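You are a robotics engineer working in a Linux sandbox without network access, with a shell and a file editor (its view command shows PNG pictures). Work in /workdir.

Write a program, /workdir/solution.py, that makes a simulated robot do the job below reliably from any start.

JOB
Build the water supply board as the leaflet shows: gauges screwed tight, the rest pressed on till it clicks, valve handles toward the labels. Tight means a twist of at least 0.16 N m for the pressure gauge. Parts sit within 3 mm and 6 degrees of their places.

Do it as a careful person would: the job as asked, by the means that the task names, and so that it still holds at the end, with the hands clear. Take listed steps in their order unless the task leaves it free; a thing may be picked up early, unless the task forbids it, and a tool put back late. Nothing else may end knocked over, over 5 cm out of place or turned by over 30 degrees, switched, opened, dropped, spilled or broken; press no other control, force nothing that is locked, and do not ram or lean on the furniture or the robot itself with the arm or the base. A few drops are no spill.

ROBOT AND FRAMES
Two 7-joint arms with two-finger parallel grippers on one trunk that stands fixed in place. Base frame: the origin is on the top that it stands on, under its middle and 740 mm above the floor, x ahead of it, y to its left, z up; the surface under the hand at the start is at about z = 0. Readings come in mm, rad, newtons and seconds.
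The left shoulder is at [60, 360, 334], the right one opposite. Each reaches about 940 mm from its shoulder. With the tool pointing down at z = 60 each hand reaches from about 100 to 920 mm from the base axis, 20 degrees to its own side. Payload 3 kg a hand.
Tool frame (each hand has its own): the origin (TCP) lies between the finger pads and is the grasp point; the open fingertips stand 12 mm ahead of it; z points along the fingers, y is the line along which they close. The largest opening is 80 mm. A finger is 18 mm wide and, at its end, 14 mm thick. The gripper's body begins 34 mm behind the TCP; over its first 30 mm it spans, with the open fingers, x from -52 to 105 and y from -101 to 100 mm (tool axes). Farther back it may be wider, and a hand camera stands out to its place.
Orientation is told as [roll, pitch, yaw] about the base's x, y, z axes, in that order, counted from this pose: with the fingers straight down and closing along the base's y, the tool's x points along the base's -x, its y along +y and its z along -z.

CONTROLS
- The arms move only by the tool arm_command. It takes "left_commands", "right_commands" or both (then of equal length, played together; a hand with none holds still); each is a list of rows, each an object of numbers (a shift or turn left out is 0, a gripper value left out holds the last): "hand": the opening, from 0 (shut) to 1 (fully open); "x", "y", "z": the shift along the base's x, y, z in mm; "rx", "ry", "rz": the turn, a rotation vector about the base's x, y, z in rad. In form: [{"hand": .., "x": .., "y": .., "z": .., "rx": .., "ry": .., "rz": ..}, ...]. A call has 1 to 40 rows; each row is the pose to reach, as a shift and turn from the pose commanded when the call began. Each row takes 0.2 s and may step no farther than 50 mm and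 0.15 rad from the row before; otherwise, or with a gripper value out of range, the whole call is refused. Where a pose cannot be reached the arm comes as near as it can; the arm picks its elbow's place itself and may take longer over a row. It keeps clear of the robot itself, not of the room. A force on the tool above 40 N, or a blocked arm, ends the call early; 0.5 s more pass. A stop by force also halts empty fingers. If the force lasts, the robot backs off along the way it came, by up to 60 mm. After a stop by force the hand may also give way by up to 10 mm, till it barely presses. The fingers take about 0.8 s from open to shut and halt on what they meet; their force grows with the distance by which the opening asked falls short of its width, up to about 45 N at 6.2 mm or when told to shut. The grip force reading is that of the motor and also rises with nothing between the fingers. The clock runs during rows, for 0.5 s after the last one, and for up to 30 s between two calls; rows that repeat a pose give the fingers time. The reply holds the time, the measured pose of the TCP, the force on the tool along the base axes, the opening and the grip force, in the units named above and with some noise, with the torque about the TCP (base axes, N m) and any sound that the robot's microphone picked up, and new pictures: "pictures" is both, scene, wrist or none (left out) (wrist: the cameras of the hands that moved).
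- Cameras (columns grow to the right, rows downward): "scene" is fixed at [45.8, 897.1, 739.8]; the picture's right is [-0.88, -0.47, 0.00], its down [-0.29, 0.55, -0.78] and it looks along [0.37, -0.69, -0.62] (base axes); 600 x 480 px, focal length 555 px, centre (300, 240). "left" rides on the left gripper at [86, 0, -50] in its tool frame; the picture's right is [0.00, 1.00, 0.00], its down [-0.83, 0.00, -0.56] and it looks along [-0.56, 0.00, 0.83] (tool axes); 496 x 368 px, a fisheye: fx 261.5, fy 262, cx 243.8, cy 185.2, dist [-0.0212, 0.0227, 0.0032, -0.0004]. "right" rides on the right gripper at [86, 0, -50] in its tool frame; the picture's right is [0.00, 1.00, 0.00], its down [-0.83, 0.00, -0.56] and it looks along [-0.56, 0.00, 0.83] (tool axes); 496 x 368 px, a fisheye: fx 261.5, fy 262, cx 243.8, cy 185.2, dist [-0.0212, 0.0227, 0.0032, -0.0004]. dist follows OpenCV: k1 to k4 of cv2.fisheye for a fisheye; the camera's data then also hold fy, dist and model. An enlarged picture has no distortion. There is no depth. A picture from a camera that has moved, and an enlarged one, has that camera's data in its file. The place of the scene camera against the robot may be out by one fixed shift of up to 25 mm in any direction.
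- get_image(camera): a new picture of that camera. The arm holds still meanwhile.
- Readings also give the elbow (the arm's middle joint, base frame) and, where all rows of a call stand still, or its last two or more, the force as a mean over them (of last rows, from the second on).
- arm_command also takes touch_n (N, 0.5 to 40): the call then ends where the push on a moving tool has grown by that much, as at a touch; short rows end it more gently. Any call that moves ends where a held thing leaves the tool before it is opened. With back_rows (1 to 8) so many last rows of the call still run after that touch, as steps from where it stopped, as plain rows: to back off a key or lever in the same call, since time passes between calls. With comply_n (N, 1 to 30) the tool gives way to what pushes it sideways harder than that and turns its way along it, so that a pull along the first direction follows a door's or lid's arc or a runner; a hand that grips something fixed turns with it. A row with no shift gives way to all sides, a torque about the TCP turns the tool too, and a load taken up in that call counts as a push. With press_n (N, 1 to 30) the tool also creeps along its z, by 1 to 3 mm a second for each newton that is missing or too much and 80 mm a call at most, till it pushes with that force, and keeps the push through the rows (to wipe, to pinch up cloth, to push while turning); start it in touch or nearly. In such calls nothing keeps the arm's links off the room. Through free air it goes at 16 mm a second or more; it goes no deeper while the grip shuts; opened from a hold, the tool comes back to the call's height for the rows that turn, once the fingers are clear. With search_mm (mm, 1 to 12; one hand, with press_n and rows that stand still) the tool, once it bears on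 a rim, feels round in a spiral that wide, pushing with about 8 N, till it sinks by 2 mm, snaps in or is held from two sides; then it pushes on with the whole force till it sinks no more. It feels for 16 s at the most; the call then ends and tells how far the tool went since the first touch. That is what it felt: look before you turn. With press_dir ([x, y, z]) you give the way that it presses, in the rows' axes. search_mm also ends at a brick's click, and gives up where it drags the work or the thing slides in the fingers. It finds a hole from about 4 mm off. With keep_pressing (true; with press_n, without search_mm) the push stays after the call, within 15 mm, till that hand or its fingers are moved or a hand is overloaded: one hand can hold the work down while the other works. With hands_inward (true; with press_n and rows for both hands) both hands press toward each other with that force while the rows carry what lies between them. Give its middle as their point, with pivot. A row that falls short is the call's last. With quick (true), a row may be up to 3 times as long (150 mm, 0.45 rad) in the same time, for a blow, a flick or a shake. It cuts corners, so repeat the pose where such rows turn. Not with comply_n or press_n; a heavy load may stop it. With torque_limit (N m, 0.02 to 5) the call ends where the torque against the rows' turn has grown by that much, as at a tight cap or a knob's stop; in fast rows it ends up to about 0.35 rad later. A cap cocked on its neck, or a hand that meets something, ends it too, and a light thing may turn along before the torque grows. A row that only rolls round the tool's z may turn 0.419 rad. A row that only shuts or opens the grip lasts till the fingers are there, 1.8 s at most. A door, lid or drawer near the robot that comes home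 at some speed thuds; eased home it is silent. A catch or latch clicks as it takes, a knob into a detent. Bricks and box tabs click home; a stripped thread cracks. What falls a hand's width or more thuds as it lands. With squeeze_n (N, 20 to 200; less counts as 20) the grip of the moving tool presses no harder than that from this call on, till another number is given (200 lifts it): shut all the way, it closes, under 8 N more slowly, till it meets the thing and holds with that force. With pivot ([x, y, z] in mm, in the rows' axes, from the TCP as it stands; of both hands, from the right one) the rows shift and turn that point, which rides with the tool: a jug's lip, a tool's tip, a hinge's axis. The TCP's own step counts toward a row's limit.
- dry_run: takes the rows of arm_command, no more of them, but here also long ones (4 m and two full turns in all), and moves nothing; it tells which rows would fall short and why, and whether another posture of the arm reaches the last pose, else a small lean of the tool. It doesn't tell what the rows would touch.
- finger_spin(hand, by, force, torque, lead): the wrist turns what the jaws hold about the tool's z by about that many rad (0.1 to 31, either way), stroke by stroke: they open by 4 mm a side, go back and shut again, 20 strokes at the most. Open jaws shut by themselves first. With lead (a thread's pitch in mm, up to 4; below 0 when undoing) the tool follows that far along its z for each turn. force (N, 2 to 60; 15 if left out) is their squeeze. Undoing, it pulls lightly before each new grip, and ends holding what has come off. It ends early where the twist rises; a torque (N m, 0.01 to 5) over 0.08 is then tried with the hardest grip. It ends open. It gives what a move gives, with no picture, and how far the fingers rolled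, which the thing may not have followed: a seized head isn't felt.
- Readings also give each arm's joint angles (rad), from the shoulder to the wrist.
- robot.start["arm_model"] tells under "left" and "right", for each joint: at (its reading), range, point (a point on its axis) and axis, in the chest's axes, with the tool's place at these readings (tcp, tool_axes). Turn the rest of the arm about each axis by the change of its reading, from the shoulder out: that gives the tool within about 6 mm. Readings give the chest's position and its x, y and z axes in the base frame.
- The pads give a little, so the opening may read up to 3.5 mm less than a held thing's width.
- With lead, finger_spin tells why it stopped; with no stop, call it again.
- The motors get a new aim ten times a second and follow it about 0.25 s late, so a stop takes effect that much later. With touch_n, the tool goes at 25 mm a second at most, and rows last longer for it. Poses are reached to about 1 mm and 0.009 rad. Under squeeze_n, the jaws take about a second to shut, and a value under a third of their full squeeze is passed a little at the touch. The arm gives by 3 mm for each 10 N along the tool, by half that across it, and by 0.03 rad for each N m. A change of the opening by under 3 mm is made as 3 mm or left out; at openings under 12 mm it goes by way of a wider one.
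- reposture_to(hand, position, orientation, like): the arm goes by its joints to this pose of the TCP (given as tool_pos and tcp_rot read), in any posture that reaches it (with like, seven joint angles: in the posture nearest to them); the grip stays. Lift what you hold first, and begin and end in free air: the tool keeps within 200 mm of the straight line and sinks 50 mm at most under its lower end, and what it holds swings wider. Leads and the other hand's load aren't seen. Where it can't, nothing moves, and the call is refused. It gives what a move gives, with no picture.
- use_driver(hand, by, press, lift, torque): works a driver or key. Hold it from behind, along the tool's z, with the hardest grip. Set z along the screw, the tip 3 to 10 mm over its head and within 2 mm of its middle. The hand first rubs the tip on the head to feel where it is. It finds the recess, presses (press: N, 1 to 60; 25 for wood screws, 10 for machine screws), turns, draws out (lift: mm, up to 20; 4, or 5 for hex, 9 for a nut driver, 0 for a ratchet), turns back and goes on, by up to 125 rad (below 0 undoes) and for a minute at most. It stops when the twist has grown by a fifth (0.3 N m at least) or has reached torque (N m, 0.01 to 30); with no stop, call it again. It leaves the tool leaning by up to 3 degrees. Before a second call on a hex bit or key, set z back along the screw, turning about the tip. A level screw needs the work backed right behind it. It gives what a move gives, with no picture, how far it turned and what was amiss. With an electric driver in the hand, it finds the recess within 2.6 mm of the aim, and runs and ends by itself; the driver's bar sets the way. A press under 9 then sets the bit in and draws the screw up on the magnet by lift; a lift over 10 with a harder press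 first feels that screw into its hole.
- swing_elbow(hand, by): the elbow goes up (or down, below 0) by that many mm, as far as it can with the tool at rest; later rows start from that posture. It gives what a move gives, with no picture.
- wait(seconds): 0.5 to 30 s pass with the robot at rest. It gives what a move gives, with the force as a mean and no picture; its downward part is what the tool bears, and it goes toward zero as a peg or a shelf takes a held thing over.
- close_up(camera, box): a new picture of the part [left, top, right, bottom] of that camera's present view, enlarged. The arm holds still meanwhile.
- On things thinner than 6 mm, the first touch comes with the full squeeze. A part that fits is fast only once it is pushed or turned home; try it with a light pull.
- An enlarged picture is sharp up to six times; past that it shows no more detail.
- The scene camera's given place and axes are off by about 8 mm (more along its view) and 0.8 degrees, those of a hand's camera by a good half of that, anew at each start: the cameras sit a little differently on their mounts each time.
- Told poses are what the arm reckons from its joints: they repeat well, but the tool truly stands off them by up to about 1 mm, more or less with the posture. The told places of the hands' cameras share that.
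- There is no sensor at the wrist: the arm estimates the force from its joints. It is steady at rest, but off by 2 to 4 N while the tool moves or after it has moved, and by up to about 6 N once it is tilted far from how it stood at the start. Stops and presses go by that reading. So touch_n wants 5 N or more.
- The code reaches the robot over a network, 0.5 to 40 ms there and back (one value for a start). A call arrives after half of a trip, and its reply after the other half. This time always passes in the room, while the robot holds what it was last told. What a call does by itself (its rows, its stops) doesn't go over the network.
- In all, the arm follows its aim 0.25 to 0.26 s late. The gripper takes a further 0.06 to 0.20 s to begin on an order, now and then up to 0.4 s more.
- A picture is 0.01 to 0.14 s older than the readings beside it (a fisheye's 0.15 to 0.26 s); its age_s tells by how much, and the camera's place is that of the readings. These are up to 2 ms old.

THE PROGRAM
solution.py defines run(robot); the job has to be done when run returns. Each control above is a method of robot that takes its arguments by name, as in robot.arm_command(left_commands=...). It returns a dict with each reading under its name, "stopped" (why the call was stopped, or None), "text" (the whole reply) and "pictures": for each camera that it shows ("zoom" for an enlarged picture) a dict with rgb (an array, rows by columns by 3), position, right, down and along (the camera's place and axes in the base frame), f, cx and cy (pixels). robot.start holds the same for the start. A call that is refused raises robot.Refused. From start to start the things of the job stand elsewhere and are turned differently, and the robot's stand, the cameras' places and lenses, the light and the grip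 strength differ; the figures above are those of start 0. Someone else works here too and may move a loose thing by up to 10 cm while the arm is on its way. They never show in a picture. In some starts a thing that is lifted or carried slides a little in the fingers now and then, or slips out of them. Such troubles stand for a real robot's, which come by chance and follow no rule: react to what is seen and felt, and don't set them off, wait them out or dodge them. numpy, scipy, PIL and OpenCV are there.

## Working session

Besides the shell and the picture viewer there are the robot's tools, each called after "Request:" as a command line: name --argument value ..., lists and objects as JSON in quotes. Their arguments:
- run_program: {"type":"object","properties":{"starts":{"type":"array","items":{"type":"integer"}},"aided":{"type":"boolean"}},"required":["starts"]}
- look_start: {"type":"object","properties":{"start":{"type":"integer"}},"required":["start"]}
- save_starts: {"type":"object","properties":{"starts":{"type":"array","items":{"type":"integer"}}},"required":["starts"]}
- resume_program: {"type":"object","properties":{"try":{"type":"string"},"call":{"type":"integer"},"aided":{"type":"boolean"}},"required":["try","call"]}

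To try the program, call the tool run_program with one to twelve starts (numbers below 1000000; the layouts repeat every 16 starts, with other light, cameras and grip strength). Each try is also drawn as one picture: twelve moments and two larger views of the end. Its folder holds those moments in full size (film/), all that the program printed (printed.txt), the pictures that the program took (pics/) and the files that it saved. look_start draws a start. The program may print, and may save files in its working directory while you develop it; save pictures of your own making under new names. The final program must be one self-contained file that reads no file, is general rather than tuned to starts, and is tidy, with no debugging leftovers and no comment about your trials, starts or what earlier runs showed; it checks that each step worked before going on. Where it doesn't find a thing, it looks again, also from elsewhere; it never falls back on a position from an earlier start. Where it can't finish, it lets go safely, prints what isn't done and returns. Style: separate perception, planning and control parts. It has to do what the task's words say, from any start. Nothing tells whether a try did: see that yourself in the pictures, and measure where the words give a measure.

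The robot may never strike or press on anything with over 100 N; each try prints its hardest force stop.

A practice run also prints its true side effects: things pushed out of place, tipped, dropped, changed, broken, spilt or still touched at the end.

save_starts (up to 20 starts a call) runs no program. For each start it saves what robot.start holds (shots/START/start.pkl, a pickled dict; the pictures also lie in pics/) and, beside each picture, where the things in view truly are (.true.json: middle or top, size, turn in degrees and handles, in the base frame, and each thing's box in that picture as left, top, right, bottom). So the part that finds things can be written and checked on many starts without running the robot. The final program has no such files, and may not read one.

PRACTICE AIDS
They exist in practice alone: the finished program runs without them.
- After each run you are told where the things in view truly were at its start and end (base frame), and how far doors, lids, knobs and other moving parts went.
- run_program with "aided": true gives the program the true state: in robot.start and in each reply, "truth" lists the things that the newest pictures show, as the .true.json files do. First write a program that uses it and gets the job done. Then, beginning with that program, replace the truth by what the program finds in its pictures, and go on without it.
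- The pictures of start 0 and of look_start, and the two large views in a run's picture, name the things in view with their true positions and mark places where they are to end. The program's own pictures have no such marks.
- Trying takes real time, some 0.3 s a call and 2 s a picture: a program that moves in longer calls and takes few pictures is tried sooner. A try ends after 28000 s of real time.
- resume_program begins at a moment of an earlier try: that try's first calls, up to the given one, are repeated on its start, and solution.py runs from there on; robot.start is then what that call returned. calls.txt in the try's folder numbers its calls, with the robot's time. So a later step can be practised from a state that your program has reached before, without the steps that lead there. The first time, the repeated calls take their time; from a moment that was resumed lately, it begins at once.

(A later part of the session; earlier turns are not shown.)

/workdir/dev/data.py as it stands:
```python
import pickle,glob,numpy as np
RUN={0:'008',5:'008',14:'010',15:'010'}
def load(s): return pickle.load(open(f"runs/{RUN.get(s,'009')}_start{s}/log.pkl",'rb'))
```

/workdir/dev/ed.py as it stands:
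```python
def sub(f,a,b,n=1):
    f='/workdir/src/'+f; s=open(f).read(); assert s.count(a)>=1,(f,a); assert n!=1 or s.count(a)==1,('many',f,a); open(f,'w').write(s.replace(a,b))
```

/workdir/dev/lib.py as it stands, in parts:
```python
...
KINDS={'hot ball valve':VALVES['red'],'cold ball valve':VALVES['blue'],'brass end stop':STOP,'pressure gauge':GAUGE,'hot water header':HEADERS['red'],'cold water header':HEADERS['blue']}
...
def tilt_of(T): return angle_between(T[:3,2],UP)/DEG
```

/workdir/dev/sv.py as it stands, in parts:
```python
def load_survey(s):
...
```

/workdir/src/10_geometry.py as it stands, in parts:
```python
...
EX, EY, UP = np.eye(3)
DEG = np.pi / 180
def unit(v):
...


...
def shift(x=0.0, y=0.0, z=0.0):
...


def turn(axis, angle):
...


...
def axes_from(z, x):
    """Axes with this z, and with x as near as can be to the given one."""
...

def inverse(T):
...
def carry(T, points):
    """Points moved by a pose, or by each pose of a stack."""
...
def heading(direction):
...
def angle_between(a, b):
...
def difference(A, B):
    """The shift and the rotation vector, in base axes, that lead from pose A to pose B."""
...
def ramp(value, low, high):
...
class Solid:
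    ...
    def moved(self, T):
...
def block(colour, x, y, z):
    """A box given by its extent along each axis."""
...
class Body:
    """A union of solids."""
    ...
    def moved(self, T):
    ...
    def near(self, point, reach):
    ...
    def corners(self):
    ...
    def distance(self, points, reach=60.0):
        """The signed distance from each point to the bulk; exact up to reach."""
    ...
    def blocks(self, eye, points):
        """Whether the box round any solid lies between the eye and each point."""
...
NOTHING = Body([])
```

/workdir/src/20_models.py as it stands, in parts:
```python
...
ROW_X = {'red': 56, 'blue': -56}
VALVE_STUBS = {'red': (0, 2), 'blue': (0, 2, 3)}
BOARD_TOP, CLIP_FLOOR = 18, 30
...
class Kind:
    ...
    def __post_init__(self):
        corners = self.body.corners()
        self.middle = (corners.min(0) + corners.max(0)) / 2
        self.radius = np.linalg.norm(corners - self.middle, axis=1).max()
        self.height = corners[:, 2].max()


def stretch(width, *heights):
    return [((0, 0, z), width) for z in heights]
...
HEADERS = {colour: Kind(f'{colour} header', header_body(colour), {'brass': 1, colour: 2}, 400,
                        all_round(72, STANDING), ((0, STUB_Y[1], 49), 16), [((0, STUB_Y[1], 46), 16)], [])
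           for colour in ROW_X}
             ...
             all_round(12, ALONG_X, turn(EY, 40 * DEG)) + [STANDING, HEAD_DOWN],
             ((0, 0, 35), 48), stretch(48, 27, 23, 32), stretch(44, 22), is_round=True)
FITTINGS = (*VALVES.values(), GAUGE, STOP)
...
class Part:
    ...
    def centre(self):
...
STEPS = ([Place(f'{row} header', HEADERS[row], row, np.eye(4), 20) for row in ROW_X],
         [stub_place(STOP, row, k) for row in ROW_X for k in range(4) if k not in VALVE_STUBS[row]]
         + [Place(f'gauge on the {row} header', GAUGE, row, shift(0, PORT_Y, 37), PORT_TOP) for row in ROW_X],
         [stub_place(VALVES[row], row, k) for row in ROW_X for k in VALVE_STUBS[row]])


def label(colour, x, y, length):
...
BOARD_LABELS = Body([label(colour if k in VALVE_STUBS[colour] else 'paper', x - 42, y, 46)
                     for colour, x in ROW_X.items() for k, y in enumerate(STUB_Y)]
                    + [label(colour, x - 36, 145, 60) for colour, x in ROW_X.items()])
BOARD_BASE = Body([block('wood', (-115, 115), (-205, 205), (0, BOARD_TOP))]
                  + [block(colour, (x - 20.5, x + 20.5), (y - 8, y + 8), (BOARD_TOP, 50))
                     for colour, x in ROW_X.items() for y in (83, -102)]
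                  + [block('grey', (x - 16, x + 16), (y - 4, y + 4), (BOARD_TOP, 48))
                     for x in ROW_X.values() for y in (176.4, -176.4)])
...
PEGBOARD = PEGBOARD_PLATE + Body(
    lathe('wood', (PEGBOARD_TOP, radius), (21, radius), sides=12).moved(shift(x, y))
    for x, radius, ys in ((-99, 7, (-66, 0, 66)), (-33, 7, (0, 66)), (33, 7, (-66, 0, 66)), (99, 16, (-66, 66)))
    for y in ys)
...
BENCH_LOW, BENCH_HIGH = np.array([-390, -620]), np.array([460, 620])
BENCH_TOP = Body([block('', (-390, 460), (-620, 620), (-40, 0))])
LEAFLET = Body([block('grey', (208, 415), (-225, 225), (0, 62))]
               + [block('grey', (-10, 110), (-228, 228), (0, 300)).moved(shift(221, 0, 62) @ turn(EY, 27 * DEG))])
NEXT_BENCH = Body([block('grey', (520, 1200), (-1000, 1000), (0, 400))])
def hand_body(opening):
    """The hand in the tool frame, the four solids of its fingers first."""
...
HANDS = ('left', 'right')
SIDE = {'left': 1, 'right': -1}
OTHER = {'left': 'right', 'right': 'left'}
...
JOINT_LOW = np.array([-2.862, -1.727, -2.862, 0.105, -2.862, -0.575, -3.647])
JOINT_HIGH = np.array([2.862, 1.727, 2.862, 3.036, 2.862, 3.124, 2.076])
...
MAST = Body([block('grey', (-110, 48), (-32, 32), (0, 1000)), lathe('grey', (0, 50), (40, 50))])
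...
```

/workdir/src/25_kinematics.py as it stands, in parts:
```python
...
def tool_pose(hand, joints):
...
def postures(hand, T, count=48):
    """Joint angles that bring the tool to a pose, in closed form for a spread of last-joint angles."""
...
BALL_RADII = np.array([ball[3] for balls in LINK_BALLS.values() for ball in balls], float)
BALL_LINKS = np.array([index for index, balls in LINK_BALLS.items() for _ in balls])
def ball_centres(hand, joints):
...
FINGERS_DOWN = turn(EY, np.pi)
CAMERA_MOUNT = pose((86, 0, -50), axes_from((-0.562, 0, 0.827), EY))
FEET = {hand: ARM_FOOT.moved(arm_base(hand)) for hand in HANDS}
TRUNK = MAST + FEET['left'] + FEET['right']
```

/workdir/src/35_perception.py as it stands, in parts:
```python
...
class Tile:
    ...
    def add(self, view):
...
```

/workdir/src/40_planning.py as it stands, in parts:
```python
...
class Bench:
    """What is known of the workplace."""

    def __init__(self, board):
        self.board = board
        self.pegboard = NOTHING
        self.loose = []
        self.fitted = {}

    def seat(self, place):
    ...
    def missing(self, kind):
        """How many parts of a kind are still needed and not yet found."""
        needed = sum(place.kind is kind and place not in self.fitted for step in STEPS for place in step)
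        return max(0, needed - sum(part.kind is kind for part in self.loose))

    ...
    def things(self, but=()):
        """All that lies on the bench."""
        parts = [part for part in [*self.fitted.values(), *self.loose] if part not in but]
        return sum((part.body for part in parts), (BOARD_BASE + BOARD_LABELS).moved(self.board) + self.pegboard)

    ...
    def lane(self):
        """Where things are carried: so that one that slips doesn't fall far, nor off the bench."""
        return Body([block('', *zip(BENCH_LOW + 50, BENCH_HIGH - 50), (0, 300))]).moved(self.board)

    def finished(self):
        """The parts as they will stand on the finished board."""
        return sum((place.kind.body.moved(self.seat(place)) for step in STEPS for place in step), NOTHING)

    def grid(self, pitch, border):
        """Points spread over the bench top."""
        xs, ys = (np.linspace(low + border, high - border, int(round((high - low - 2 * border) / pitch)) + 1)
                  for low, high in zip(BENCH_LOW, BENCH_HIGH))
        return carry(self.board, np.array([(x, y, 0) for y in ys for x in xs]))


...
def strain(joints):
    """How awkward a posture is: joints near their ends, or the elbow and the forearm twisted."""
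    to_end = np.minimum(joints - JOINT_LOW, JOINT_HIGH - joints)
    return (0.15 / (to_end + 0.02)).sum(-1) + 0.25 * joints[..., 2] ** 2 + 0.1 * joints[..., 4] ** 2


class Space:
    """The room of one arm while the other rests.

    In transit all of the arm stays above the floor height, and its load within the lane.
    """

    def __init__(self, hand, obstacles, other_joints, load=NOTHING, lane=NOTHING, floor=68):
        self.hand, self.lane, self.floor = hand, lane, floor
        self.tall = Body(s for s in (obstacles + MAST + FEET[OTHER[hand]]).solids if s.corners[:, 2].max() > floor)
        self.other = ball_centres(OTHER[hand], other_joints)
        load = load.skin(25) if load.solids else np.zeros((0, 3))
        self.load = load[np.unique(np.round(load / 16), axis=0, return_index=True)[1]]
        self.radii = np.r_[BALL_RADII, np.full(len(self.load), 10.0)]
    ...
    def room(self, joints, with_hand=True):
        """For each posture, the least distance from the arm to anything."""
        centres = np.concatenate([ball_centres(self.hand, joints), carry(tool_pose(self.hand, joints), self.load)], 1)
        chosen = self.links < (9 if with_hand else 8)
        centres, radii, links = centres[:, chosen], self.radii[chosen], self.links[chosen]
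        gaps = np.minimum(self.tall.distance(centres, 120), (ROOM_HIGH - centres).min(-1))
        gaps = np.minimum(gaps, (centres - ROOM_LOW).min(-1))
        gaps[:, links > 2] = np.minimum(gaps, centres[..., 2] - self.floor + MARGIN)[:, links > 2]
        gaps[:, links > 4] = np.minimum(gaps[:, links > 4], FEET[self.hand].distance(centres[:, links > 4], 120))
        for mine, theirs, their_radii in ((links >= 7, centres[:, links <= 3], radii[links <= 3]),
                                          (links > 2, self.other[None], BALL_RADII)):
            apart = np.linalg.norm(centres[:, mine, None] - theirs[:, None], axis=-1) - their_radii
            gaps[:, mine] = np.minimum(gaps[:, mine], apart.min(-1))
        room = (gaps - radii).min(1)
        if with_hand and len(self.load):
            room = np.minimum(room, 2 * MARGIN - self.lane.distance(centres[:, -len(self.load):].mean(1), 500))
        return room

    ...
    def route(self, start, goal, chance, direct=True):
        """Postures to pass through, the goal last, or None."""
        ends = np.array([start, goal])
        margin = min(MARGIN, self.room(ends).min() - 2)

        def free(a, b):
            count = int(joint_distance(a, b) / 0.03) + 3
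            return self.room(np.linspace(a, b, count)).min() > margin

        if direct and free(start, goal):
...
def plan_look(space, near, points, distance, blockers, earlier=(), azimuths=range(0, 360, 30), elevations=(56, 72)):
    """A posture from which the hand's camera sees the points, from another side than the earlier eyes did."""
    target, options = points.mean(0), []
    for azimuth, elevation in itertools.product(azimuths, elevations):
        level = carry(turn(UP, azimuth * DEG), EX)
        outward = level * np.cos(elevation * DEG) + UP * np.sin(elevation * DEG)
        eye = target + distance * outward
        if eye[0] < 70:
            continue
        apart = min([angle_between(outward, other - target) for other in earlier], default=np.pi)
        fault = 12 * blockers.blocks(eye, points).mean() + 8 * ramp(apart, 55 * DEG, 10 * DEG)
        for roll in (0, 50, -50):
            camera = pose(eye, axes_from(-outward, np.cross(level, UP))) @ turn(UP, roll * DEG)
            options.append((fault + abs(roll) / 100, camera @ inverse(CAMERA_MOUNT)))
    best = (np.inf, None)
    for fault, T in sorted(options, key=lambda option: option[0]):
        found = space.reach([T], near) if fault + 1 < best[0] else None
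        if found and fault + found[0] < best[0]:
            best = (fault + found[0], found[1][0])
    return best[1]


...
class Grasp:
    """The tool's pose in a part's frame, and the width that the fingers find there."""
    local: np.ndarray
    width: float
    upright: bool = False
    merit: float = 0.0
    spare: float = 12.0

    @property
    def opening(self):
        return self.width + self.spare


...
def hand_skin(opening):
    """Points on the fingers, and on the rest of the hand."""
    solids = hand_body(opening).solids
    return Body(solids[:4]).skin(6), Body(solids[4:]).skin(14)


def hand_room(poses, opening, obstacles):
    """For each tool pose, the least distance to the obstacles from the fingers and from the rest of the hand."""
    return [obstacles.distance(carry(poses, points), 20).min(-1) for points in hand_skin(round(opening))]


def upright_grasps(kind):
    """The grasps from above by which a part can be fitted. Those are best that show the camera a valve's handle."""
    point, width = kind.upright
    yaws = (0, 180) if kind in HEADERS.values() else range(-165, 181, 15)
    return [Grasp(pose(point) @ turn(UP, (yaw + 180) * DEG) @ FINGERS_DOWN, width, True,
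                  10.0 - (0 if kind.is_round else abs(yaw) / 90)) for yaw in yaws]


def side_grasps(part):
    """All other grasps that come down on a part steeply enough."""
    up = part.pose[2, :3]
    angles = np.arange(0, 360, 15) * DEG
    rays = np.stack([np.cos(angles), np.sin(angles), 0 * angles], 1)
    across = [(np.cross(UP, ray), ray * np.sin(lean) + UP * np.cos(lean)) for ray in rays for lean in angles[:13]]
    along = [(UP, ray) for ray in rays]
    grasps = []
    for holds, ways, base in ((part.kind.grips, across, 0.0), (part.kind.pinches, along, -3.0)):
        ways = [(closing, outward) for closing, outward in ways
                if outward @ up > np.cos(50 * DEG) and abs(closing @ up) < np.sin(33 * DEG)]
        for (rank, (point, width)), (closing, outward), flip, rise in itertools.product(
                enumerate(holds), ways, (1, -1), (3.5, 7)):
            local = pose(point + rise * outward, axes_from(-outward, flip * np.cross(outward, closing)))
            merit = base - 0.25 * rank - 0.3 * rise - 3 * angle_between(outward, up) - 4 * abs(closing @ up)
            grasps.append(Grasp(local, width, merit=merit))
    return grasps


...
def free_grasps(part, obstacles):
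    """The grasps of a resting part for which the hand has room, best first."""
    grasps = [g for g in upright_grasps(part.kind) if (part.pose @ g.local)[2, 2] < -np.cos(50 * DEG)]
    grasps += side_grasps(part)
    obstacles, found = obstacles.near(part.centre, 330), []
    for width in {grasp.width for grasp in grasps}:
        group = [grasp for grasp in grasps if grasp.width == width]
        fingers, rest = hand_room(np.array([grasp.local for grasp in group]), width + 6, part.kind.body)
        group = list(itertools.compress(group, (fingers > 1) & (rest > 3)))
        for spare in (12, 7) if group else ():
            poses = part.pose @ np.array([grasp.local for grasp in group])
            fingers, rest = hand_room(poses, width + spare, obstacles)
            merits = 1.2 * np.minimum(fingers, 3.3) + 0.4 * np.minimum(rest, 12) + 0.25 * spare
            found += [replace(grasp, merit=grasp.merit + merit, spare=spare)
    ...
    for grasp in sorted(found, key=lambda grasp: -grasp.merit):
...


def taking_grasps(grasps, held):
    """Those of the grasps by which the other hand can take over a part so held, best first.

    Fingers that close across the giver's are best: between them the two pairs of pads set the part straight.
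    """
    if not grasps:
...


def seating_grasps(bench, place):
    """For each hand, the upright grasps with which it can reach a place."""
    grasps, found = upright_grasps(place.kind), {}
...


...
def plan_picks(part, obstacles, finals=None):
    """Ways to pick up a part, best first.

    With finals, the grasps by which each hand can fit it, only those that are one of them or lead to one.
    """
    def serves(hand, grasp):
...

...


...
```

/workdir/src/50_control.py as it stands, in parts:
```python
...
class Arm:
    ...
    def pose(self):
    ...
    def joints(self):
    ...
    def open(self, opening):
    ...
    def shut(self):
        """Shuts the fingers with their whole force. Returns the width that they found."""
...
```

```bash
cd /workdir; cat > my/new_plan.py <<'E'


# ======================================================================================================
# Planning
# ======================================================================================================

class Bench:
    """What is known of the workplace."""

    def __init__(self, board):
        self.board = board
        self.pegboard = NOTHING
        self.loose = []
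        self.fitted = {}

    def seat(self, place):
        return self.board @ shift(ROW_X[place.row], 0, CLIP_FLOOR) @ place.seat

    def missing(self, kind):
        """How many parts of a kind are still needed and not yet found."""
        needed = sum(place.kind is kind and place not in self.fitted for place in PLACES)
        return max(0, needed - sum(part.kind is kind for part in self.loose))

    def furniture(self):
        return (LEAFLET + NEXT_BENCH).moved(self.board)

    def things(self, but=()):
        """All that lies on the bench."""
        parts = [part for part in [*self.fitted.values(), *self.loose] if part not in but]
        return sum((part.body for part in parts), (BOARD_BASE + BOARD_LABELS).moved(self.board) + self.pegboard)

    def obstacles(self, but=()):
        return self.things(but) + self.furniture() + BENCH_TOP.moved(self.board)

    def lane(self):
        """Where things are carried: so that one that slips doesn't fall far, nor off the bench."""
        return Body([block('', *zip(BENCH_LOW + 50, BENCH_HIGH - 50), (0, 300))]).moved(self.board)

    def finished(self):
        """The parts as they will stand on the finished board."""
        return sum((place.kind.body.moved(self.seat(place)) for place in PLACES), NOTHING)

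    def grid(self, pitch, border):
        """Points spread over the bench top."""
        xs, ys = (np.linspace(low + border, high - border, int(round((high - low - 2 * border) / pitch)) + 1)
                  for low, high in zip(BENCH_LOW, BENCH_HIGH))
        return carry(self.board, np.array([(x, y, 0) for y in ys for x in xs]))


JOINT_WEIGHT = np.array([1.2, 1.2, 0.8, 0.8, 0.5, 0.5, 0.3])
HOME = np.array([0.0, -0.45, 0.0, 2.2, 0.0, 1.35, 0.0])
PARKED = np.array([0.45, -0.3, -1.3, 1.9, 0.0, 1.44, 0.0])
ROOM_LOW, ROOM_HIGH = np.array([-330, -880, 0]), np.array([950, 880, 1150])
MARGIN = 12


def joint_distance(a, b):
    return np.linalg.norm((a - b) * JOINT_WEIGHT, axis=-1)


def strain(joints):
    """How awkward a posture is: joints near their ends, or the elbow and the forearm twisted."""
    to_end = np.minimum(joints - JOINT_LOW, JOINT_HIGH - joints)
    return (0.15 / (to_end + 0.02)).sum(-1) + 0.25 * joints[..., 2] ** 2 + 0.1 * joints[..., 4] ** 2


@dataclass
class Way:
    """Poses for the tool to go straight through, and the posture in which the arm starts on them."""
    poses: list
    posture: np.ndarray
    cost: float


class Space:
    """The room of one arm while the other rests.

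    In transit all of the arm stays above the floor height, and its load within the lane.
    """

    def __init__(self, hand, obstacles, other_joints=PARKED, lane=NOTHING, floor=68):
        self.hand, self.lane, self.floor = hand, lane, floor
        self.tall = Body(s for s in (obstacles + MAST + FEET[OTHER[hand]]).solids if s.corners[:, 2].max() > floor)
        self.other = ball_centres(OTHER[hand], other_joints)
        self.load = np.zeros((0, 3))

    def beside(self, other_joints):
        space = copy.copy(self)
        space.other = ball_centres(OTHER[self.hand], other_joints)
        return space

    def carrying(self, kind, grasp):
        space = copy.copy(self)
        space.load = carry(inverse(grasp.local), kind.samples)
        return space

    def room(self, joints, with_hand=True):
        """For each posture, the least distance from the arm to anything."""
        centres = np.concatenate([ball_centres(self.hand, joints), carry(tool_pose(self.hand, joints), self.load)], 1)
        radii, links = np.r_[BALL_RADII, [10] * len(self.load)], np.r_[BALL_LINKS, [8] * len(self.load)]
        chosen = links < (9 if with_hand else 8)
        centres, radii, links = centres[:, chosen], radii[chosen], links[chosen]
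        gaps = np.minimum(self.tall.distance(centres, 120), (ROOM_HIGH - centres).min(-1))
        gaps = np.minimum(gaps, (centres - ROOM_LOW).min(-1))
        gaps[:, links > 2] = np.minimum(gaps, centres[..., 2] - self.floor + MARGIN)[:, links > 2]
        gaps[:, links > 4] = np.minimum(gaps[:, links > 4], FEET[self.hand].distance(centres[:, links > 4], 120))
        for mine, theirs, their_radii in ((links >= 7, centres[:, links <= 3], radii[links <= 3]),
                                          (links > 2, self.other[None], BALL_RADII)):
            apart = np.linalg.norm(centres[:, mine, None] - theirs[:, None], axis=-1) - their_radii
            gaps[:, mine] = np.minimum(gaps[:, mine], apart.min(-1))
        return (gaps - radii).min(1)

    def stray(self, joints):
        """For each posture, how far the load is outside its lane."""
        if not len(self.load):
            return np.zeros(len(joints))
        return self.lane.distance(carry(tool_pose(self.hand, joints), self.load.mean(0)), 500).clip(0, None)

    def reach(self, poses, near, with_hand=True):
        """The best way for the tool to go straight through the poses, or None."""
        options = postures(self.hand, poses[0])
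        if len(options):
            options = options[self.room(options, with_hand) > MARGIN]
        if not len(options):
            return None
        latest, cost = options, strain(options) + joint_distance(options, near)
        for T in poses[1:]:
            further = postures(self.hand, T, 144)
            if not len(further):
                return None
            steps = joint_distance(latest[:, None], further)
            latest = further[steps.argmin(1)]
            blocked = (steps.min(1) > 0.8) | (self.room(latest, with_hand=False) < MARGIN)
            cost = cost + strain(latest) / len(poses) + 100 * blocked
        return Way(poses, options[cost.argmin()], cost.min()) if cost.min() < 12 else None

    def route(self, start, goal, chance, direct=True):
        """Postures to pass through, the goal last, or None."""
        ends = np.array([start, goal])
        tight, leeway = self.room(ends) - 2, self.stray(ends).max() + 15

        def free(a, b):
            steps = np.linspace(a, b, int(joint_distance(a, b) / 0.03) + 3)
            margin = (tight + 40 * joint_distance(steps[:, None], ends)).min(1).clip(None, MARGIN)
            return (self.room(steps) > margin).all() and self.stray(steps).max() < leeway

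        if direct and free(start, goal):
            return [goal]
        for scatter in (0.15, 0.3, 0.45, 0.6):
            along, homeward = chance.uniform(-0.3, 1.3, (250, 1)).clip(0, 1), chance.uniform(0, 1, (250, 1))
            vias = start + along * (goal - start)
            vias += homeward * (HOME - vias) * (0.5, 1, 1, 1, 1, 1, 0) + chance.normal(0, scatter, vias.shape)
            vias = vias.clip(JOINT_LOW + 0.15, JOINT_HIGH - 0.15)
            nodes = np.concatenate([ends, vias[(self.room(vias) > 3 * MARGIN) & (self.stray(vias) < leeway)][:45]])
            way = shortest_way(nodes, free)
            if way:
                return way
            leeway += 60
        return None


def shortest_way(nodes, free):
    """The nodes that lead from the first to the second, in steps that are free; or None."""
    lengths = joint_distance(nodes[:, None], nodes) + 0.2
    lengths[0, 1] = lengths[1, 0] = 0
    checked = set()
    for _ in range(150):
        before = dijkstra(lengths, indices=0, return_predecessors=True)[1]
        if before[1] < 0:
            break
        way = [1]
        while way[0]:
            way.insert(0, before[way[0]])
        for a, b in zip(way, way[1:]):
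            if (a, b) not in checked and not free(nodes[a], nodes[b]):
                lengths[a, b] = lengths[b, a] = 0
                break
            checked.add((a, b))
        else:
            return list(nodes[way[1:]])
    return None


def plan_look(space, near, points, distance, blockers, earlier=(), azimuths=range(0, 360, 30), elevations=(56, 72)):
    """A posture from which the hand's camera sees the points, from another side than the earlier eyes did."""
    target, options = points.mean(0), []
    for azimuth, elevation in itertools.product(azimuths, elevations):
        level = carry(turn(UP, azimuth * DEG), EX)
        outward = level * np.cos(elevation * DEG) + UP * np.sin(elevation * DEG)
        eye = target + distance * outward
        if eye[0] < 70:
            continue
        apart = min([angle_between(outward, other - target) for other in earlier], default=np.pi)
        fault = 12 * blockers.blocks(eye, points).mean() + 8 * ramp(apart, 55 * DEG, 10 * DEG)
        for roll in (0, 50, -50):
            camera = pose(eye, axes_from(-outward, np.cross(level, UP))) @ turn(UP, roll * DEG)
            options.append((fault + abs(roll) / 100, camera @ inverse(CAMERA_MOUNT)))
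    best = (np.inf, None)
    for fault, T in sorted(options, key=lambda option: option[0]):
        way = space.reach([T], near) if fault + 1 < best[0] else None
        if way and fault + way.cost < best[0]:
            best = (fault + way.cost, way.posture)
    return best[1]


@dataclass(eq=False)
class Grasp:
    """The tool's pose in a part's frame, and the width that the fingers find there.

    The fingers come down turned by the skew, and turn the part straight as they shut.
    """
    local: np.ndarray
    width: float
    upright: bool = False
    merit: float = 0.0
    spare: float = 12.0
    skew: float = 0.0

    @property
    def opening(self):
        return self.width + self.spare + 24 * abs(self.skew)

    def tool(self, part):
        T = part.pose @ self.local
        return pose(T[:3, 3], turn(UP, self.skew)[:3, :3] @ T[:3, :3]) if self.skew else T


@lru_cache(maxsize=None)
def hand_skin(opening):
    """Points on the fingers, and on the rest of the hand."""
    solids = hand_body(opening).solids
    return Body(solids[:4]).skin(6), Body(solids[4:]).skin(14)


def hand_room(poses, opening, obstacles):
    """For each tool pose, the least distance to the obstacles from the fingers and from the rest of the hand."""
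    return np.array([obstacles.distance(carry(poses, points), 20).min(-1) for points in hand_skin(round(opening))])


def upright_grasps(kind):
    """The grasps from above by which a part can be fitted. Those are best that show the camera a valve's handle."""
    point, width = kind.upright
    yaws = (0, 180) if kind in HEADERS.values() else range(-165, 181, 15)
    return [Grasp(pose(point) @ turn(UP, (yaw + 180) * DEG) @ FINGERS_DOWN, width, True,
                  10.0 - (0 if kind.is_round else abs(yaw) / 90)) for yaw in yaws]


def side_grasps(part):
    """All other grasps that come down on a part steeply enough."""
    up = part.pose[2, :3]
    angles = np.arange(0, 360, 15) * DEG
    rays = np.stack([np.cos(angles), np.sin(angles), 0 * angles], 1)
    across = [(np.cross(UP, ray), ray * np.sin(lean) + UP * np.cos(lean)) for ray in rays for lean in angles[:13]]
    along = [(UP, ray) for ray in rays]
    grasps = []
    for holds, ways, base in ((part.kind.grips, across, 0.0), (part.kind.pinches, along, -3.0)):
        ways = [(closing, outward) for closing, outward in ways
                if outward @ up > np.cos(50 * DEG) and abs(closing @ up) < np.sin(33 * DEG)]
        for (rank, (point, width)), (closing, outward), flip, rise in itertools.product(
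                enumerate(holds), ways, (1, -1), (3.5, 7)):
            local = pose(point + rise * outward, axes_from(-outward, flip * np.cross(outward, closing)))
            merit = base - 0.25 * rank - 0.3 * rise - 3 * angle_between(outward, up) - 4 * abs(closing @ up)
            grasps.append(Grasp(local, width, merit=merit))
    return grasps


def above(T, height=45):
    """The pose from which the tool comes down to another: as straight above it as the pads allow."""
    closing = T[:3, 1]
    return pose(height * unit(UP - closing[2] * closing)) @ T


def free_grasps(part, obstacles, skews):
    """The grasps of a resting part for which the hand has room, best first."""
    grasps = [g for g in upright_grasps(part.kind) if (part.pose @ g.local)[2, 2] < -np.cos(50 * DEG)]
    grasps = [replace(grasp, skew=skew) for grasp in grasps + side_grasps(part) for skew in skews]
    obstacles, body, found = obstacles.near(part.centre, 330), part.body, []
    for width in {grasp.width for grasp in grasps}:
        group = [grasp for grasp in grasps if grasp.width == width]
        poses = np.array([grasp.tool(part) for grasp in group])
        own_fingers, own_rest = hand_room(poses, group[0].opening - 6, body)
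        for spare in (12, 7):
            fingers, rest = hand_room(poses, replace(group[0], spare=spare).opening, obstacles)
            merits = 1.2 * np.minimum(fingers, 3.3) + 0.4 * np.minimum(rest, 12) + 0.25 * spare
            roomy = (fingers > 0.8) & (rest > 3) & (own_fingers > 1) & (own_rest > 3)
            found += [replace(group[k], merit=group[k].merit + merits[k], spare=spare) for k in np.flatnonzero(roomy)]
    obstacles += body
    for grasp in sorted(found, key=lambda grasp: -grasp.merit):
        line = np.array([above(grasp.tool(part), height) for height in (12, 26, 45)])
        if hand_room(line, grasp.opening, obstacles).min() > 0.8:
            yield grasp


def taking_grasps(grasps, held):
    """Those of the grasps by which the other hand can take over a part so held, best first.

    Fingers that close across the giver's are best: between them the two pairs of pads set the part straight.
    """
    if not grasps:
        return []
    poses = inverse(held.local) @ np.array([grasp.local for grasp in grasps])
    giver = hand_body(held.width) + Body(hand_body(held.width + 12).solids[:4])
    fingers, rest = np.min([hand_room(shift(z=-away) @ poses @ shift(z=-back), opening, giver)
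                            for opening, back, away in ((grasps[0].width, 0, 0), (grasps[0].width, 0, -20),
                                                        (grasps[0].opening, 0, 0), (grasps[0].opening, 20, 0))], 0)
    merits = (np.minimum(fingers, 4) + 0.2 * np.minimum(rest, 15) - 5 * np.abs(poses[:, 1, 1])
              + [grasp.merit for grasp in grasps])
    return [grasps[k] for k in np.argsort(-merits, kind='stable') if fingers[k] > 2 and rest[k] > 6]


ENTRIES = [65 * UP, 40 * UP] + [carry(turn(UP, bearing * DEG), offset)
                                for offset in ((90, 0, 65), (170, 0, 45)) for bearing in range(0, 360, 45)]


def plan_way_down(space, T, opening, obstacles, near=HOME):
    """A clear way down to a tool pose, from where the arm can swing with the space's load; or None."""
    over = above(T)
    if not space.reach([over, T], near, with_hand=False):
        return None
    for offset in ENTRIES:
        line = np.array([pose(share * offset) @ over for share in np.linspace(1, 0.15, 7)])
        way = space.reach([line[0], over, T], near)
        if way and min(hand_room(line, opening, obstacles).min(), obstacles.distance(carry(line, space.load)).min()) > 3:
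            return way
    return None


def plan_seatings(bench, space, grasp, place, near=HOME):
    """Ways to bring a held part down on its place."""
    obstacles, space = bench.obstacles() + TRUNK, space.carrying(place.kind, grasp)
    for yaw in range(0, 360, 30) if place.kind.is_round else (0,):
        T = bench.seat(place) @ turn(UP, yaw * DEG) @ grasp.local
        way = hand_room(T, grasp.opening, obstacles).min() > 1.5 and plan_way_down(space, T, grasp.opening, obstacles, near)
        if way:
            yield way


def seating_grasps(bench, place):
    """For each hand, the upright grasps with which it can reach a place."""
    grasps, found = upright_grasps(place.kind), {}
    for hand in HANDS:
        space = Space(hand, bench.obstacles())
        if place.kind.is_round:
            found[hand] = grasps if any(plan_seatings(bench, space, grasps[0], place)) else []
        else:
            found[hand] = [grasp for grasp in grasps if any(plan_seatings(bench, space, grasp, place))]
    return found


@dataclass
class Pick:
    hand: str
    part: Part
    grasp: Grasp
    way: Way

    def resembles(self, other):
        move, rotation = difference(self.way.poses[-1], other.way.poses[-1])
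        return self.hand == other.hand and np.linalg.norm(move) < 12 and np.linalg.norm(rotation) < 20 * DEG


def plan_picks(part, obstacles, finals=None):
    """Ways to pick up a part, best first.

    With finals, the grasps by which each hand can fit it, only those that are one of them or lead to one.
    """
    def serves(hand, grasp):
        if finals is None:
            return True
        if grasp.upright:
            return any(np.allclose(grasp.local, final.local) for final in finals[hand])
        return part.kind in FITTINGS and bool(taking_grasps(finals[OTHER[hand]], grasp))

    spaces, obstacles = {hand: Space(hand, obstacles) for hand in HANDS}, obstacles + TRUNK
    is_lying = abs(part.pose[2, 2]) < 0.5
    for skews in ((0,), (-20 * DEG, 20 * DEG))[:1 + is_lying]:
        for grasp in itertools.islice(free_grasps(part, obstacles, skews), 250):
            ways = {hand: plan_way_down(spaces[hand].carrying(part.kind, grasp), grasp.tool(part), grasp.opening,
                                        obstacles) for hand in HANDS if serves(hand, grasp)}
            for hand in sorted(filter(ways.get, ways), key=lambda hand: ways[hand].cost):
                yield Pick(hand, part, grasp, ways[hand])


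@dataclass
class Meeting:
    giving: Way
    taking: Way
    grasp: Grasp


STAND_OFF = shift(z=-70)


def plan_meetings(bench, giver, held, finals, near):
    """Ways for the hands to meet over the bench, so that the other takes a part upright; best first."""
    taker, obstacles = OTHER[giver], bench.obstacles()
    spots = bench.grid(90, 130)
    over_board = BOARD_BASE.moved(bench.board).distance(spots) < 40
    faults = np.abs(spots - (380, 0, 0)) @ (1 / 250, 1 / 300, 0) + 1.2 * over_board
    faults += 10 * ((bench.furniture() + TRUNK).distance(spots, 150) < 130)
    options = []
    for (rank, grasp), k, yaw, tip, height in itertools.product(
            enumerate(taking_grasps(finals, held)[:4]), np.argsort(faults)[:8],
            (0, 30, -30, 60, -60), (0, 25, -25), (175, 260)):
        fault = faults[k] + 0.6 * rank + abs(yaw) / 90 + abs(tip) / 60 + height / 120
        options.append((fault, grasp, pose(spots[k] + height * UP) @ turn(UP, yaw * DEG) @ turn(EX, tip * DEG)))
    options.sort(key=lambda option: option[0])
    spaces = {hand: Space(hand, obstacles) for hand in HANDS}
    for batch in range(0, len(options), 60):
        found = []
        for fault, grasp, spot in options[batch:batch + 60]:
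            a, b = held.local[:3, 2], grasp.local[:3, 2]
            between = pose(grasp.local[:3, 3], axes_from(a + b + 0.01 * held.local[:3, 0], a - b))
            T = spot @ pose(axes=axes_from(-UP, -SIDE[giver] * EY)) @ inverse(between)
            giving = spaces[giver].reach([T @ held.local, T @ held.local @ STAND_OFF], near)
            taking = giving and spaces[taker].beside(giving.posture).reach(
                [T @ grasp.local @ STAND_OFF, T @ grasp.local], HOME)
            if taking:
                found.append((fault + giving.cost + taking.cost, Meeting(giving, taking, grasp)))
        yield from (meeting for _, meeting in sorted(found, key=lambda entry: entry[0])[:3])


def resting_attitude(kind, grasp):
    """The orientation in which a part can be put down that leaves the tool the most upright."""
    outward = -grasp.local[:3, 2]
    rests = kind.rests
    if kind.is_round:
        rests = [rest @ turn(UP, heading(rest[2]) - heading(outward)) for rest in rests]
    return max(rests, key=lambda rest: rest[2, :3] @ outward)


def plan_put_downs(bench, space, kind, grasp, start):
    """Ways to lay a held part on a free spot of the bench, best first."""
    spots, obstacles = bench.grid(45, 70), bench.obstacles() + TRUNK
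    around = bench.things() + bench.finished() + bench.furniture() + TRUNK
    room = np.minimum(around.distance(spots + 12 * UP, 200) - 0.6 * kind.radius, 85)
    cramped = np.maximum(0, 170 - (bench.furniture() + TRUNK).distance(spots + 12 * UP, 200))
    space, rest = space.carrying(kind, grasp), resting_attitude(kind, grasp) @ pose(-kind.middle)
    rest = shift(z=-carry(rest, kind.body.corners())[:, 2].min()) @ rest
    for spot in spots[np.argsort(np.linalg.norm(spots - start, axis=1) / 25 + cramped / 2 - room)[:60]]:
        ways = []
        for yaw in range(0, 360, 30):
            T = pose(spot) @ turn(UP, yaw * DEG) @ rest
            tool = T @ grasp.local
            if around.distance(carry(T, kind.samples)).min() > 15 and hand_room(tool, grasp.opening, obstacles)[1] > 5:
                ways.append(plan_way_down(space, tool, grasp.opening, obstacles))
        yield from sorted(filter(None, ways), key=lambda way: way.cost)[:2]
E
cp -r src my/src_v1; cp my/new_plan.py src/40_planning.py; python - <<'E'
exec(open('dev/ed.py').read())
sub('20_models.py',"""        self.height = corners[:, 2].max()
""","""        self.height = corners[:, 2].max()
        skin = self.body.skin(12)
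        self.samples = skin[np.unique(np.round(skin / 16), axis=0, return_index=True)[1]]
""")
sub('20_models.py',"stretch(48, 27, 23, 32), stretch(44, 22)","stretch(48, 27, 23, 32) + stretch(14, 11), stretch(44, 22)")
sub('20_models.py',"""for k in VALVE_STUBS[row]])
""","""for k in VALVE_STUBS[row]])
PLACES = sum(STEPS, [])
""")
E
cat > dev/t_g1.py <<'E'
exec(open('/workdir/dev/lib.py').read()); exec(open('/workdir/dev/sv.py').read())
BYNAME={k.name:k for k in KINDS.values()}
def bench_of(s):
    import os
    f=f'my/board{s}.pkl'
    if not os.path.exists(f): pickle.dump(load_survey(s)[0].board,open(f,'wb'))
    bench=Bench(pickle.load(open(f,'rb'))); inv=pickle.load(open(f'my/inv{s}.pkl','rb')); bench.pegboard=PEGBOARD.moved(inv[-1][1])
    bench.loose=[Part(BYNAME[n],T) for n,T in inv[:-1]]; return bench
def gdesc(p):
    g=p.grasp; T=p.way.poses[-1]; e=(p.way.poses[0]-p.way.poses[1])[:3,3].round().astype(int).tolist()
    return f"{p.hand[0]} {'UP' if g.upright else 'side'} w{g.width:.0f}+{g.spare:.0f} at{g.local[:3,3].round().astype(int).tolist()} tilt{angle_between(T[:3,2],-UP)/DEG:.0f} m{g.merit:.1f}"+(' SKEW' if g.skew else '')+(f' e{e}' if e!=[0,0,65] else '')
if __name__=='__main__':
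  for s in map(int,sys.argv[1:]):
    bench=bench_of(s); print('start',s,bench.board[:2,3].round()); T0=time.process_time()
    for place in PLACES:
            t0=time.process_time(); finals=seating_grasps(bench,place); t1=time.process_time()
            cands=sorted([p for p in bench.loose if p.kind is place.kind],key=lambda p:bench.finished().distance(p.centre[None],500)[0])
            for part in cands:
                pk=next(plan_picks(part,bench.obstacles([part]),finals),None)
                if pk: break
                a=next(plan_picks(part,bench.obstacles([part])),None)
                print('    ! no pick',part.kind.name,part.centre.round(),round(tilt_of(part.pose)),'any:',a and gdesc(a))
            t2=time.process_time(); m=''
            bench.loose.remove(part)
            if pk and not pk.grasp.upright:
                mt=next(plan_meetings(bench,pk.hand,pk.grasp,finals[OTHER[pk.hand]],pk.way.posture),None)
                m='! NO MEETING' if mt is None else f"meet{mt.giving.poses[0][:3,3].round().astype(int).tolist()} x{abs(pk.grasp.local[:3,1]@mt.grasp.local[:3,1]):.2f} m{mt.grasp.merit:.1f}"
            print(f"  {place.kind.name:11s} {len(finals['left']):2d}/{len(finals['right']):2d}",part.centre.round().astype(int)[:2],gdesc(pk) if pk else '! NONE',m,f'{t1-t0:.1f} {t2-t1:.1f} {time.process_time()-t2:.1f}',flush=True)
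            bench.fitted[place]=Part(place.kind,bench.seat(place))
E
sleep 200; cat my/a.txt my/b.txt | grep -v "extra" | cut -c1-170; pgrep -f t_p4
```

```text
13 103.1 s 12 peg [365. 241.   5.]
   
0 97.1 s 12 peg [365. 341.   5.]
   rh1/0(59) bh1/0(59) gg2/0(65) bv2/0(69) es2/0(84) rv1/0(72) bv2/2(67) es2/0(77) rv2/0(72) gg1/0(63) es2/0(65) bv1/0(76)
2 117.1 s 13 peg [314. 191.   5.]
   rh1/0(67) bh1/0(60) es2/8(75) rv1/0(67) bv0/0(63) rv1/0(72) bv1/0(73) gg1/0(43) gg0/0(46) es1/4(68) bv1/1(68) es1/0(65)
4 79.7 s 12 peg [351. 233.   4.]
   rh0/0(51) bh2/0(59) gg1/0(61) es2/0(54) bv3/1(62) es5/8(50) rv9/0(80) bv1/0(74) gg1/1(60) es2/13(78) rv1/2(62) bv2/0(68)
1 85.4 s 12 peg [365. 241.   5.]
   rh2/0(58) bh1/0(58) bv1/2(61) gg1/1(39) gg1/0(44) bv3/0(57) rv1/2(64) bv0/0(62) es1/0(64) rv0/0(76) es1/0(66) es1/0(53)
3 90.9 s 12 peg [421. 218.   5.]
   rh1/0(58) bh1/0(70) rv0/0(76) gg1/0(73) bv1/0(60) es0/0(65) es2/0(53) bv0/0(84) gg1/0(60) es2/0(55) rv3/2(65) bv2/0(72)
5 88.0 s 12 peg [335. 411.   5.]
   rh1/0(56) bh2/0(47) rv1/0(67) bv2/0(76) rv3/3(79) es1/0(78) es3/7(85) gg2/0(44) bv2/0(66) bv2/0(66) gg3/1(51) es0/1(75)
7 120.4 s 12 peg [365. 340.   5.]
   rh0/0(60) bh1/0(63) es1/0(61) bv1/1(65) es1/2(72) rv1/0(62) rv2/0(64) bv3/4(78) bv2/2(68) gg1/0(62) es1/4(73) gg1/0(73)
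4621
4623
```

```bash
cd /workdir; cat my/a.txt my/b.txt | grep -v "extra" | cut -c1-170 | tail -22; export OMP_NUM_THREADS=1 OPENBLAS_NUM_THREADS=1; pgrep -f t_p4; (timeout 560 python dev/t_g1.py 0 2 4 6 8 10 12 14 > my/ga.txt 2>&1 &); timeout 560 python dev/t_g1.py 1 3 5 7 9 11 13 15 > my/gb.txt 2>&1; head -30 my/ga.txt
```

```text
13 103.1 s 12 peg [365. 241.   5.]
   
0 97.1 s 12 peg [365. 341.   5.]
   rh1/0(59) bh1/0(59) gg2/0(65) bv2/0(69) es2/0(84) rv1/0(72) bv2/2(67) es2/0(77) rv2/0(72) gg1/0(63) es2/0(65) bv1/0(76)
2 117.1 s 13 peg [314. 191.   5.]
   rh1/0(67) bh1/0(60) es2/8(75) rv1/0(67) bv0/0(63) rv1/0(72) bv1/0(73) gg1/0(43) gg0/0(46) es1/4(68) bv1/1(68) es1/0(65)
4 79.7 s 12 peg [351. 233.   4.]
   rh0/0(51) bh2/0(59) gg1/0(61) es2/0(54) bv3/1(62) es5/8(50) rv9/0(80) bv1/0(74) gg1/1(60) es2/13(78) rv1/2(62) bv2/0(68)
6 116.3 s 12 peg [364. 241.   5.]
   rh2/0(50) bh1/0(69) es1/0(66) bv13/8(51) bv1/0(54) gg2/0(46) rv1/0(62) rv2/4(54) es2/0(53) bv2/2(72) gg1/0(47) es3/0(57)
1 85.4 s 12 peg [365. 241.   5.]
   rh2/0(58) bh1/0(58) bv1/2(61) gg1/1(39) gg1/0(44) bv3/0(57) rv1/2(64) bv0/0(62) es1/0(64) rv0/0(76) es1/0(66) es1/0(53)
3 90.9 s 12 peg [421. 218.   5.]
   rh1/0(58) bh1/0(70) rv0/0(76) gg1/0(73) bv1/0(60) es0/0(65) es2/0(53) bv0/0(84) gg1/0(60) es2/0(55) rv3/2(65) bv2/0(72)
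5 88.0 s 12 peg [335. 411.   5.]
   rh1/0(56) bh2/0(47) rv1/0(67) bv2/0(76) rv3/3(79) es1/0(78) es3/7(85) gg2/0(44) bv2/0(66) bv2/0(66) gg3/1(51) es0/1(75)
7 120.4 s 12 peg [365. 340.   5.]
   rh0/0(60) bh1/0(63) es1/0(61) bv1/1(65) es1/2(72) rv1/0(62) rv2/0(64) bv3/4(78) bv2/2(68) gg1/0(62) es1/4(73) gg1/0(73)
9 86.1 s 12 peg [345. 226.   5.]
   rh1/0(62) bh1/0(62) gg0/1(59) es0/0(70) rv2/0(66) rv2/0(80) bv1/0(79) gg1/0(61) es2/7(68) bv1/1(76) bv2/0(63) es2/0(64)
4621
4623
start 0 [330.  -5.]
  red header   2/ 2 [ 363 -288] l UP w16+12 at[0, -12, 49] tilt0 m21.8  0.3 0.9 0.0
  blue header  2/ 2 [ 452 -402] r UP w16+12 at[0, -12, 49] tilt0 m21.8  0.2 0.5 0.0
  end stop    24/24 [292 280] r side w24+12 at[7, 0, 5] tilt15 m6.1 meet[408, 287, 178] x0.00 m10.0 0.1 2.9 1.1
    ! no pick end stop [523. 184.  12.] 90 any: None
  end stop    24/24 [297 505] l side w24+12 at[7, 0, 5] tilt15 m8.9 meet[408, 326, 170] x0.00 m10.0 0.1 6.1 1.1
    ! no pick end stop [523. 184.  12.] 90 any: None
  end stop    24/24 [523 184] ! NONE  0.1 5.2 0.0
    ! no pick gauge [475.   3.  22.] 0 any: None
    ! no pick gauge [604. 272.  22.] 0 any: l side w48+12 at[-1, 2, 30] tilt30 m9.1
  gauge       24/24 [604 272] ! NONE  0.1 20.7 0.0
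    ! no pick gauge [475.   3.  22.] 0 any: None
  gauge       24/24 [475   3] ! NONE  0.1 8.8 0.0
  red valve   24/24 [336 355] r side w24+12 at[4, 6, 6] tilt13 m7.3 meet[408, 345, 164] x0.00 m9.7 1.5 1.5 1.2
  red valve   24/24 [656 355] l side w24+12 at[1, 3, 14] tilt4 m10.4 meet[407, -283, 147] x0.71 m9.7 1.7 0.5 0.8
  blue valve  24/24 [199 203] r side w24+7 at[1, 3, 11] tilt19 m5.8 meet[408, 276, 140] x0.97 m9.3 1.1 1.7 0.9
  blue valve  24/24 [235 275] r side w24+12 at[0, 4, 14] tilt4 m10.2 e[90, 0, 65] meet[386, 270, 164] x0.71 m9.5 1.3 0.8 0.7
  blue valve  24/24 [487 562] l side w24+12 at[1, -3, 14] tilt4 m10.4 meet[407, -283, 147] x0.71 m9.7 1.2 0.6 0.9
start 2 [ 280. -155.]
    ! no pick red header [ 228. -474.   32.] 0 any: r side w16+12 at[0, -11, 49] tilt15 m9.9
  red header   2/ 2 [ 228 -474] ! NONE  0.1 13.5 0.0
    ! no pick blue header [ 263. -597.   32.] 0 any: r UP w16+12 at[0, -12, 49] tilt0 m21.8
  blue header  2/ 0 [ 263 -597] ! NONE  0.8 1.2 0.0
  end stop    24/24 [313  50] r UP w24+12 at[0, 0, 24] tilt3 m21.3  0.1 5.0 0.0
    ! no pick end stop [454.   5.  13.] 98 any: None
    ! no pick end stop [456.  67.  13.] 94 any: None
  end stop    24/24 [432 338] r side w24+12 at[7, 0, 5] tilt15 m8.9 meet[441, 226, 178] x0.00 m10.0 0.1 12.5 1.0
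    ! no pick end stop [454.   5.  13.] 98 any: None
    ! no pick end stop [456.  67.  13.] 94 any: None
  end stop    24/ 0 [456  67] ! NONE  1.8 10.4 0.0
```

```bash
cd /workdir; sleep 120; cat my/a.txt my/b.txt | grep  "extra\|missed" | cut -c1-170 | tail -n +13; cat my/ga.txt my/gb.txt | awk '/^start/{print} /! no pick|NO MEET/{k=$0; if(!(k in s)){s[k]=1; print}} / 0\/ 0/{print}' | cut -c1-140; pgrep -f t_p4; pgrep -f t_g1
```

```text
   extra end stop [313.  50.  25.] 3 0.43 {'brass': np.float64(0.72)}
start 0 [330.  -5.]
    ! no pick end stop [523. 184.  12.] 90 any: None
    ! no pick gauge [475.   3.  22.] 0 any: None
    ! no pick gauge [604. 272.  22.] 0 any: l side w48+12 at[-1, 2, 30] tilt30 m9.1
start 2 [ 280. -155.]
    ! no pick red header [ 228. -474.   32.] 0 any: r side w16+12 at[0, -11, 49] tilt15 m9.9
    ! no pick blue header [ 263. -597.   32.] 0 any: r UP w16+12 at[0, -12, 49] tilt0 m21.8
    ! no pick end stop [454.   5.  13.] 98 any: None
    ! no pick end stop [456.  67.  13.] 94 any: None
start 4 [ 329. -105.]
    ! no pick gauge [517. 311.  24.] 90 any: l side w48+12 at[4, 0, 27] tilt0 m10.7
    ! no pick blue valve [206. 370.  15.] 94 any: r side w21+12 at[2, -7, 63] tilt19 m6.2 e[90, 0, 65]
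start 6 [ 330. -105.]
    ! no pick end stop [137. 242.  12.] 90 any: r side w31+12 at[6, -4, 16] tilt30 m4.1 e[90, 0, 65]
start 8 [330.  45.]
    ! no pick end stop [517. 216.  12.] 90 any: None
    ! no pick end stop [118. 170.  12.] 90 any: r side w24+12 at[4, 0, 11] tilt0 m10.1 e[90, 0, 65]
    ! no pick end stop [614. 363.  12.] 90 any: l side w31+12 at[4, 0, 16] tilt0 m7.4
start 1 [ 330. -104.]
    ! no pick gauge [178.  29.  24.] 90 any: l side w48+12 at[4, 0, 27] tilt0 m10.7 e[90, 0, 65]
    ! no pick blue valve [ 472. -101.   20.] 78 any: None
    ! no pick blue valve [ 17. 191.  15.] 94 any: r side w21+12 at[2, -6, 64] tilt34 m5.9
start 3 [ 330. -105.]
    ! no pick end stop [259. 286.  12.] 90 any: None
    ! no pick end stop [259. 286.  12.] 90 any: r side w31+7 at[3, 1, 16] tilt15 m3.2 SKEW
start 5 [330.  95.]
    ! no pick end stop [655. 360.  13.] 97 any: l side w24+12 at[7, 0, 17] tilt22 m4.6 e[0, 90, 65]
    ! no pick gauge [151. 526.  22.] 0 any: l side w48+12 at[0, 0, 26] tilt0 m10.5 e[170, 0, 45]
start 7 [330.  -5.]
    ! no pick end stop [466. 187.  12.] 92 any: None
    ! no pick end stop [104. 201.  12.] 90 any: l side w24+12 at[4, 0, 7] tilt0 m10.1 e[170, 0, 45]
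    ! no pick red valve [147. 242.  15.] 94 any: r side w12+12 at[2, -7, 76] tilt4 m8.1 e[90, 0, 65]
    ! no pick red valve [559. 251.  15.] 94 any: l side w12+12 at[2, 7, 78] tilt19 m2.6 e[0, 90, 65]
```

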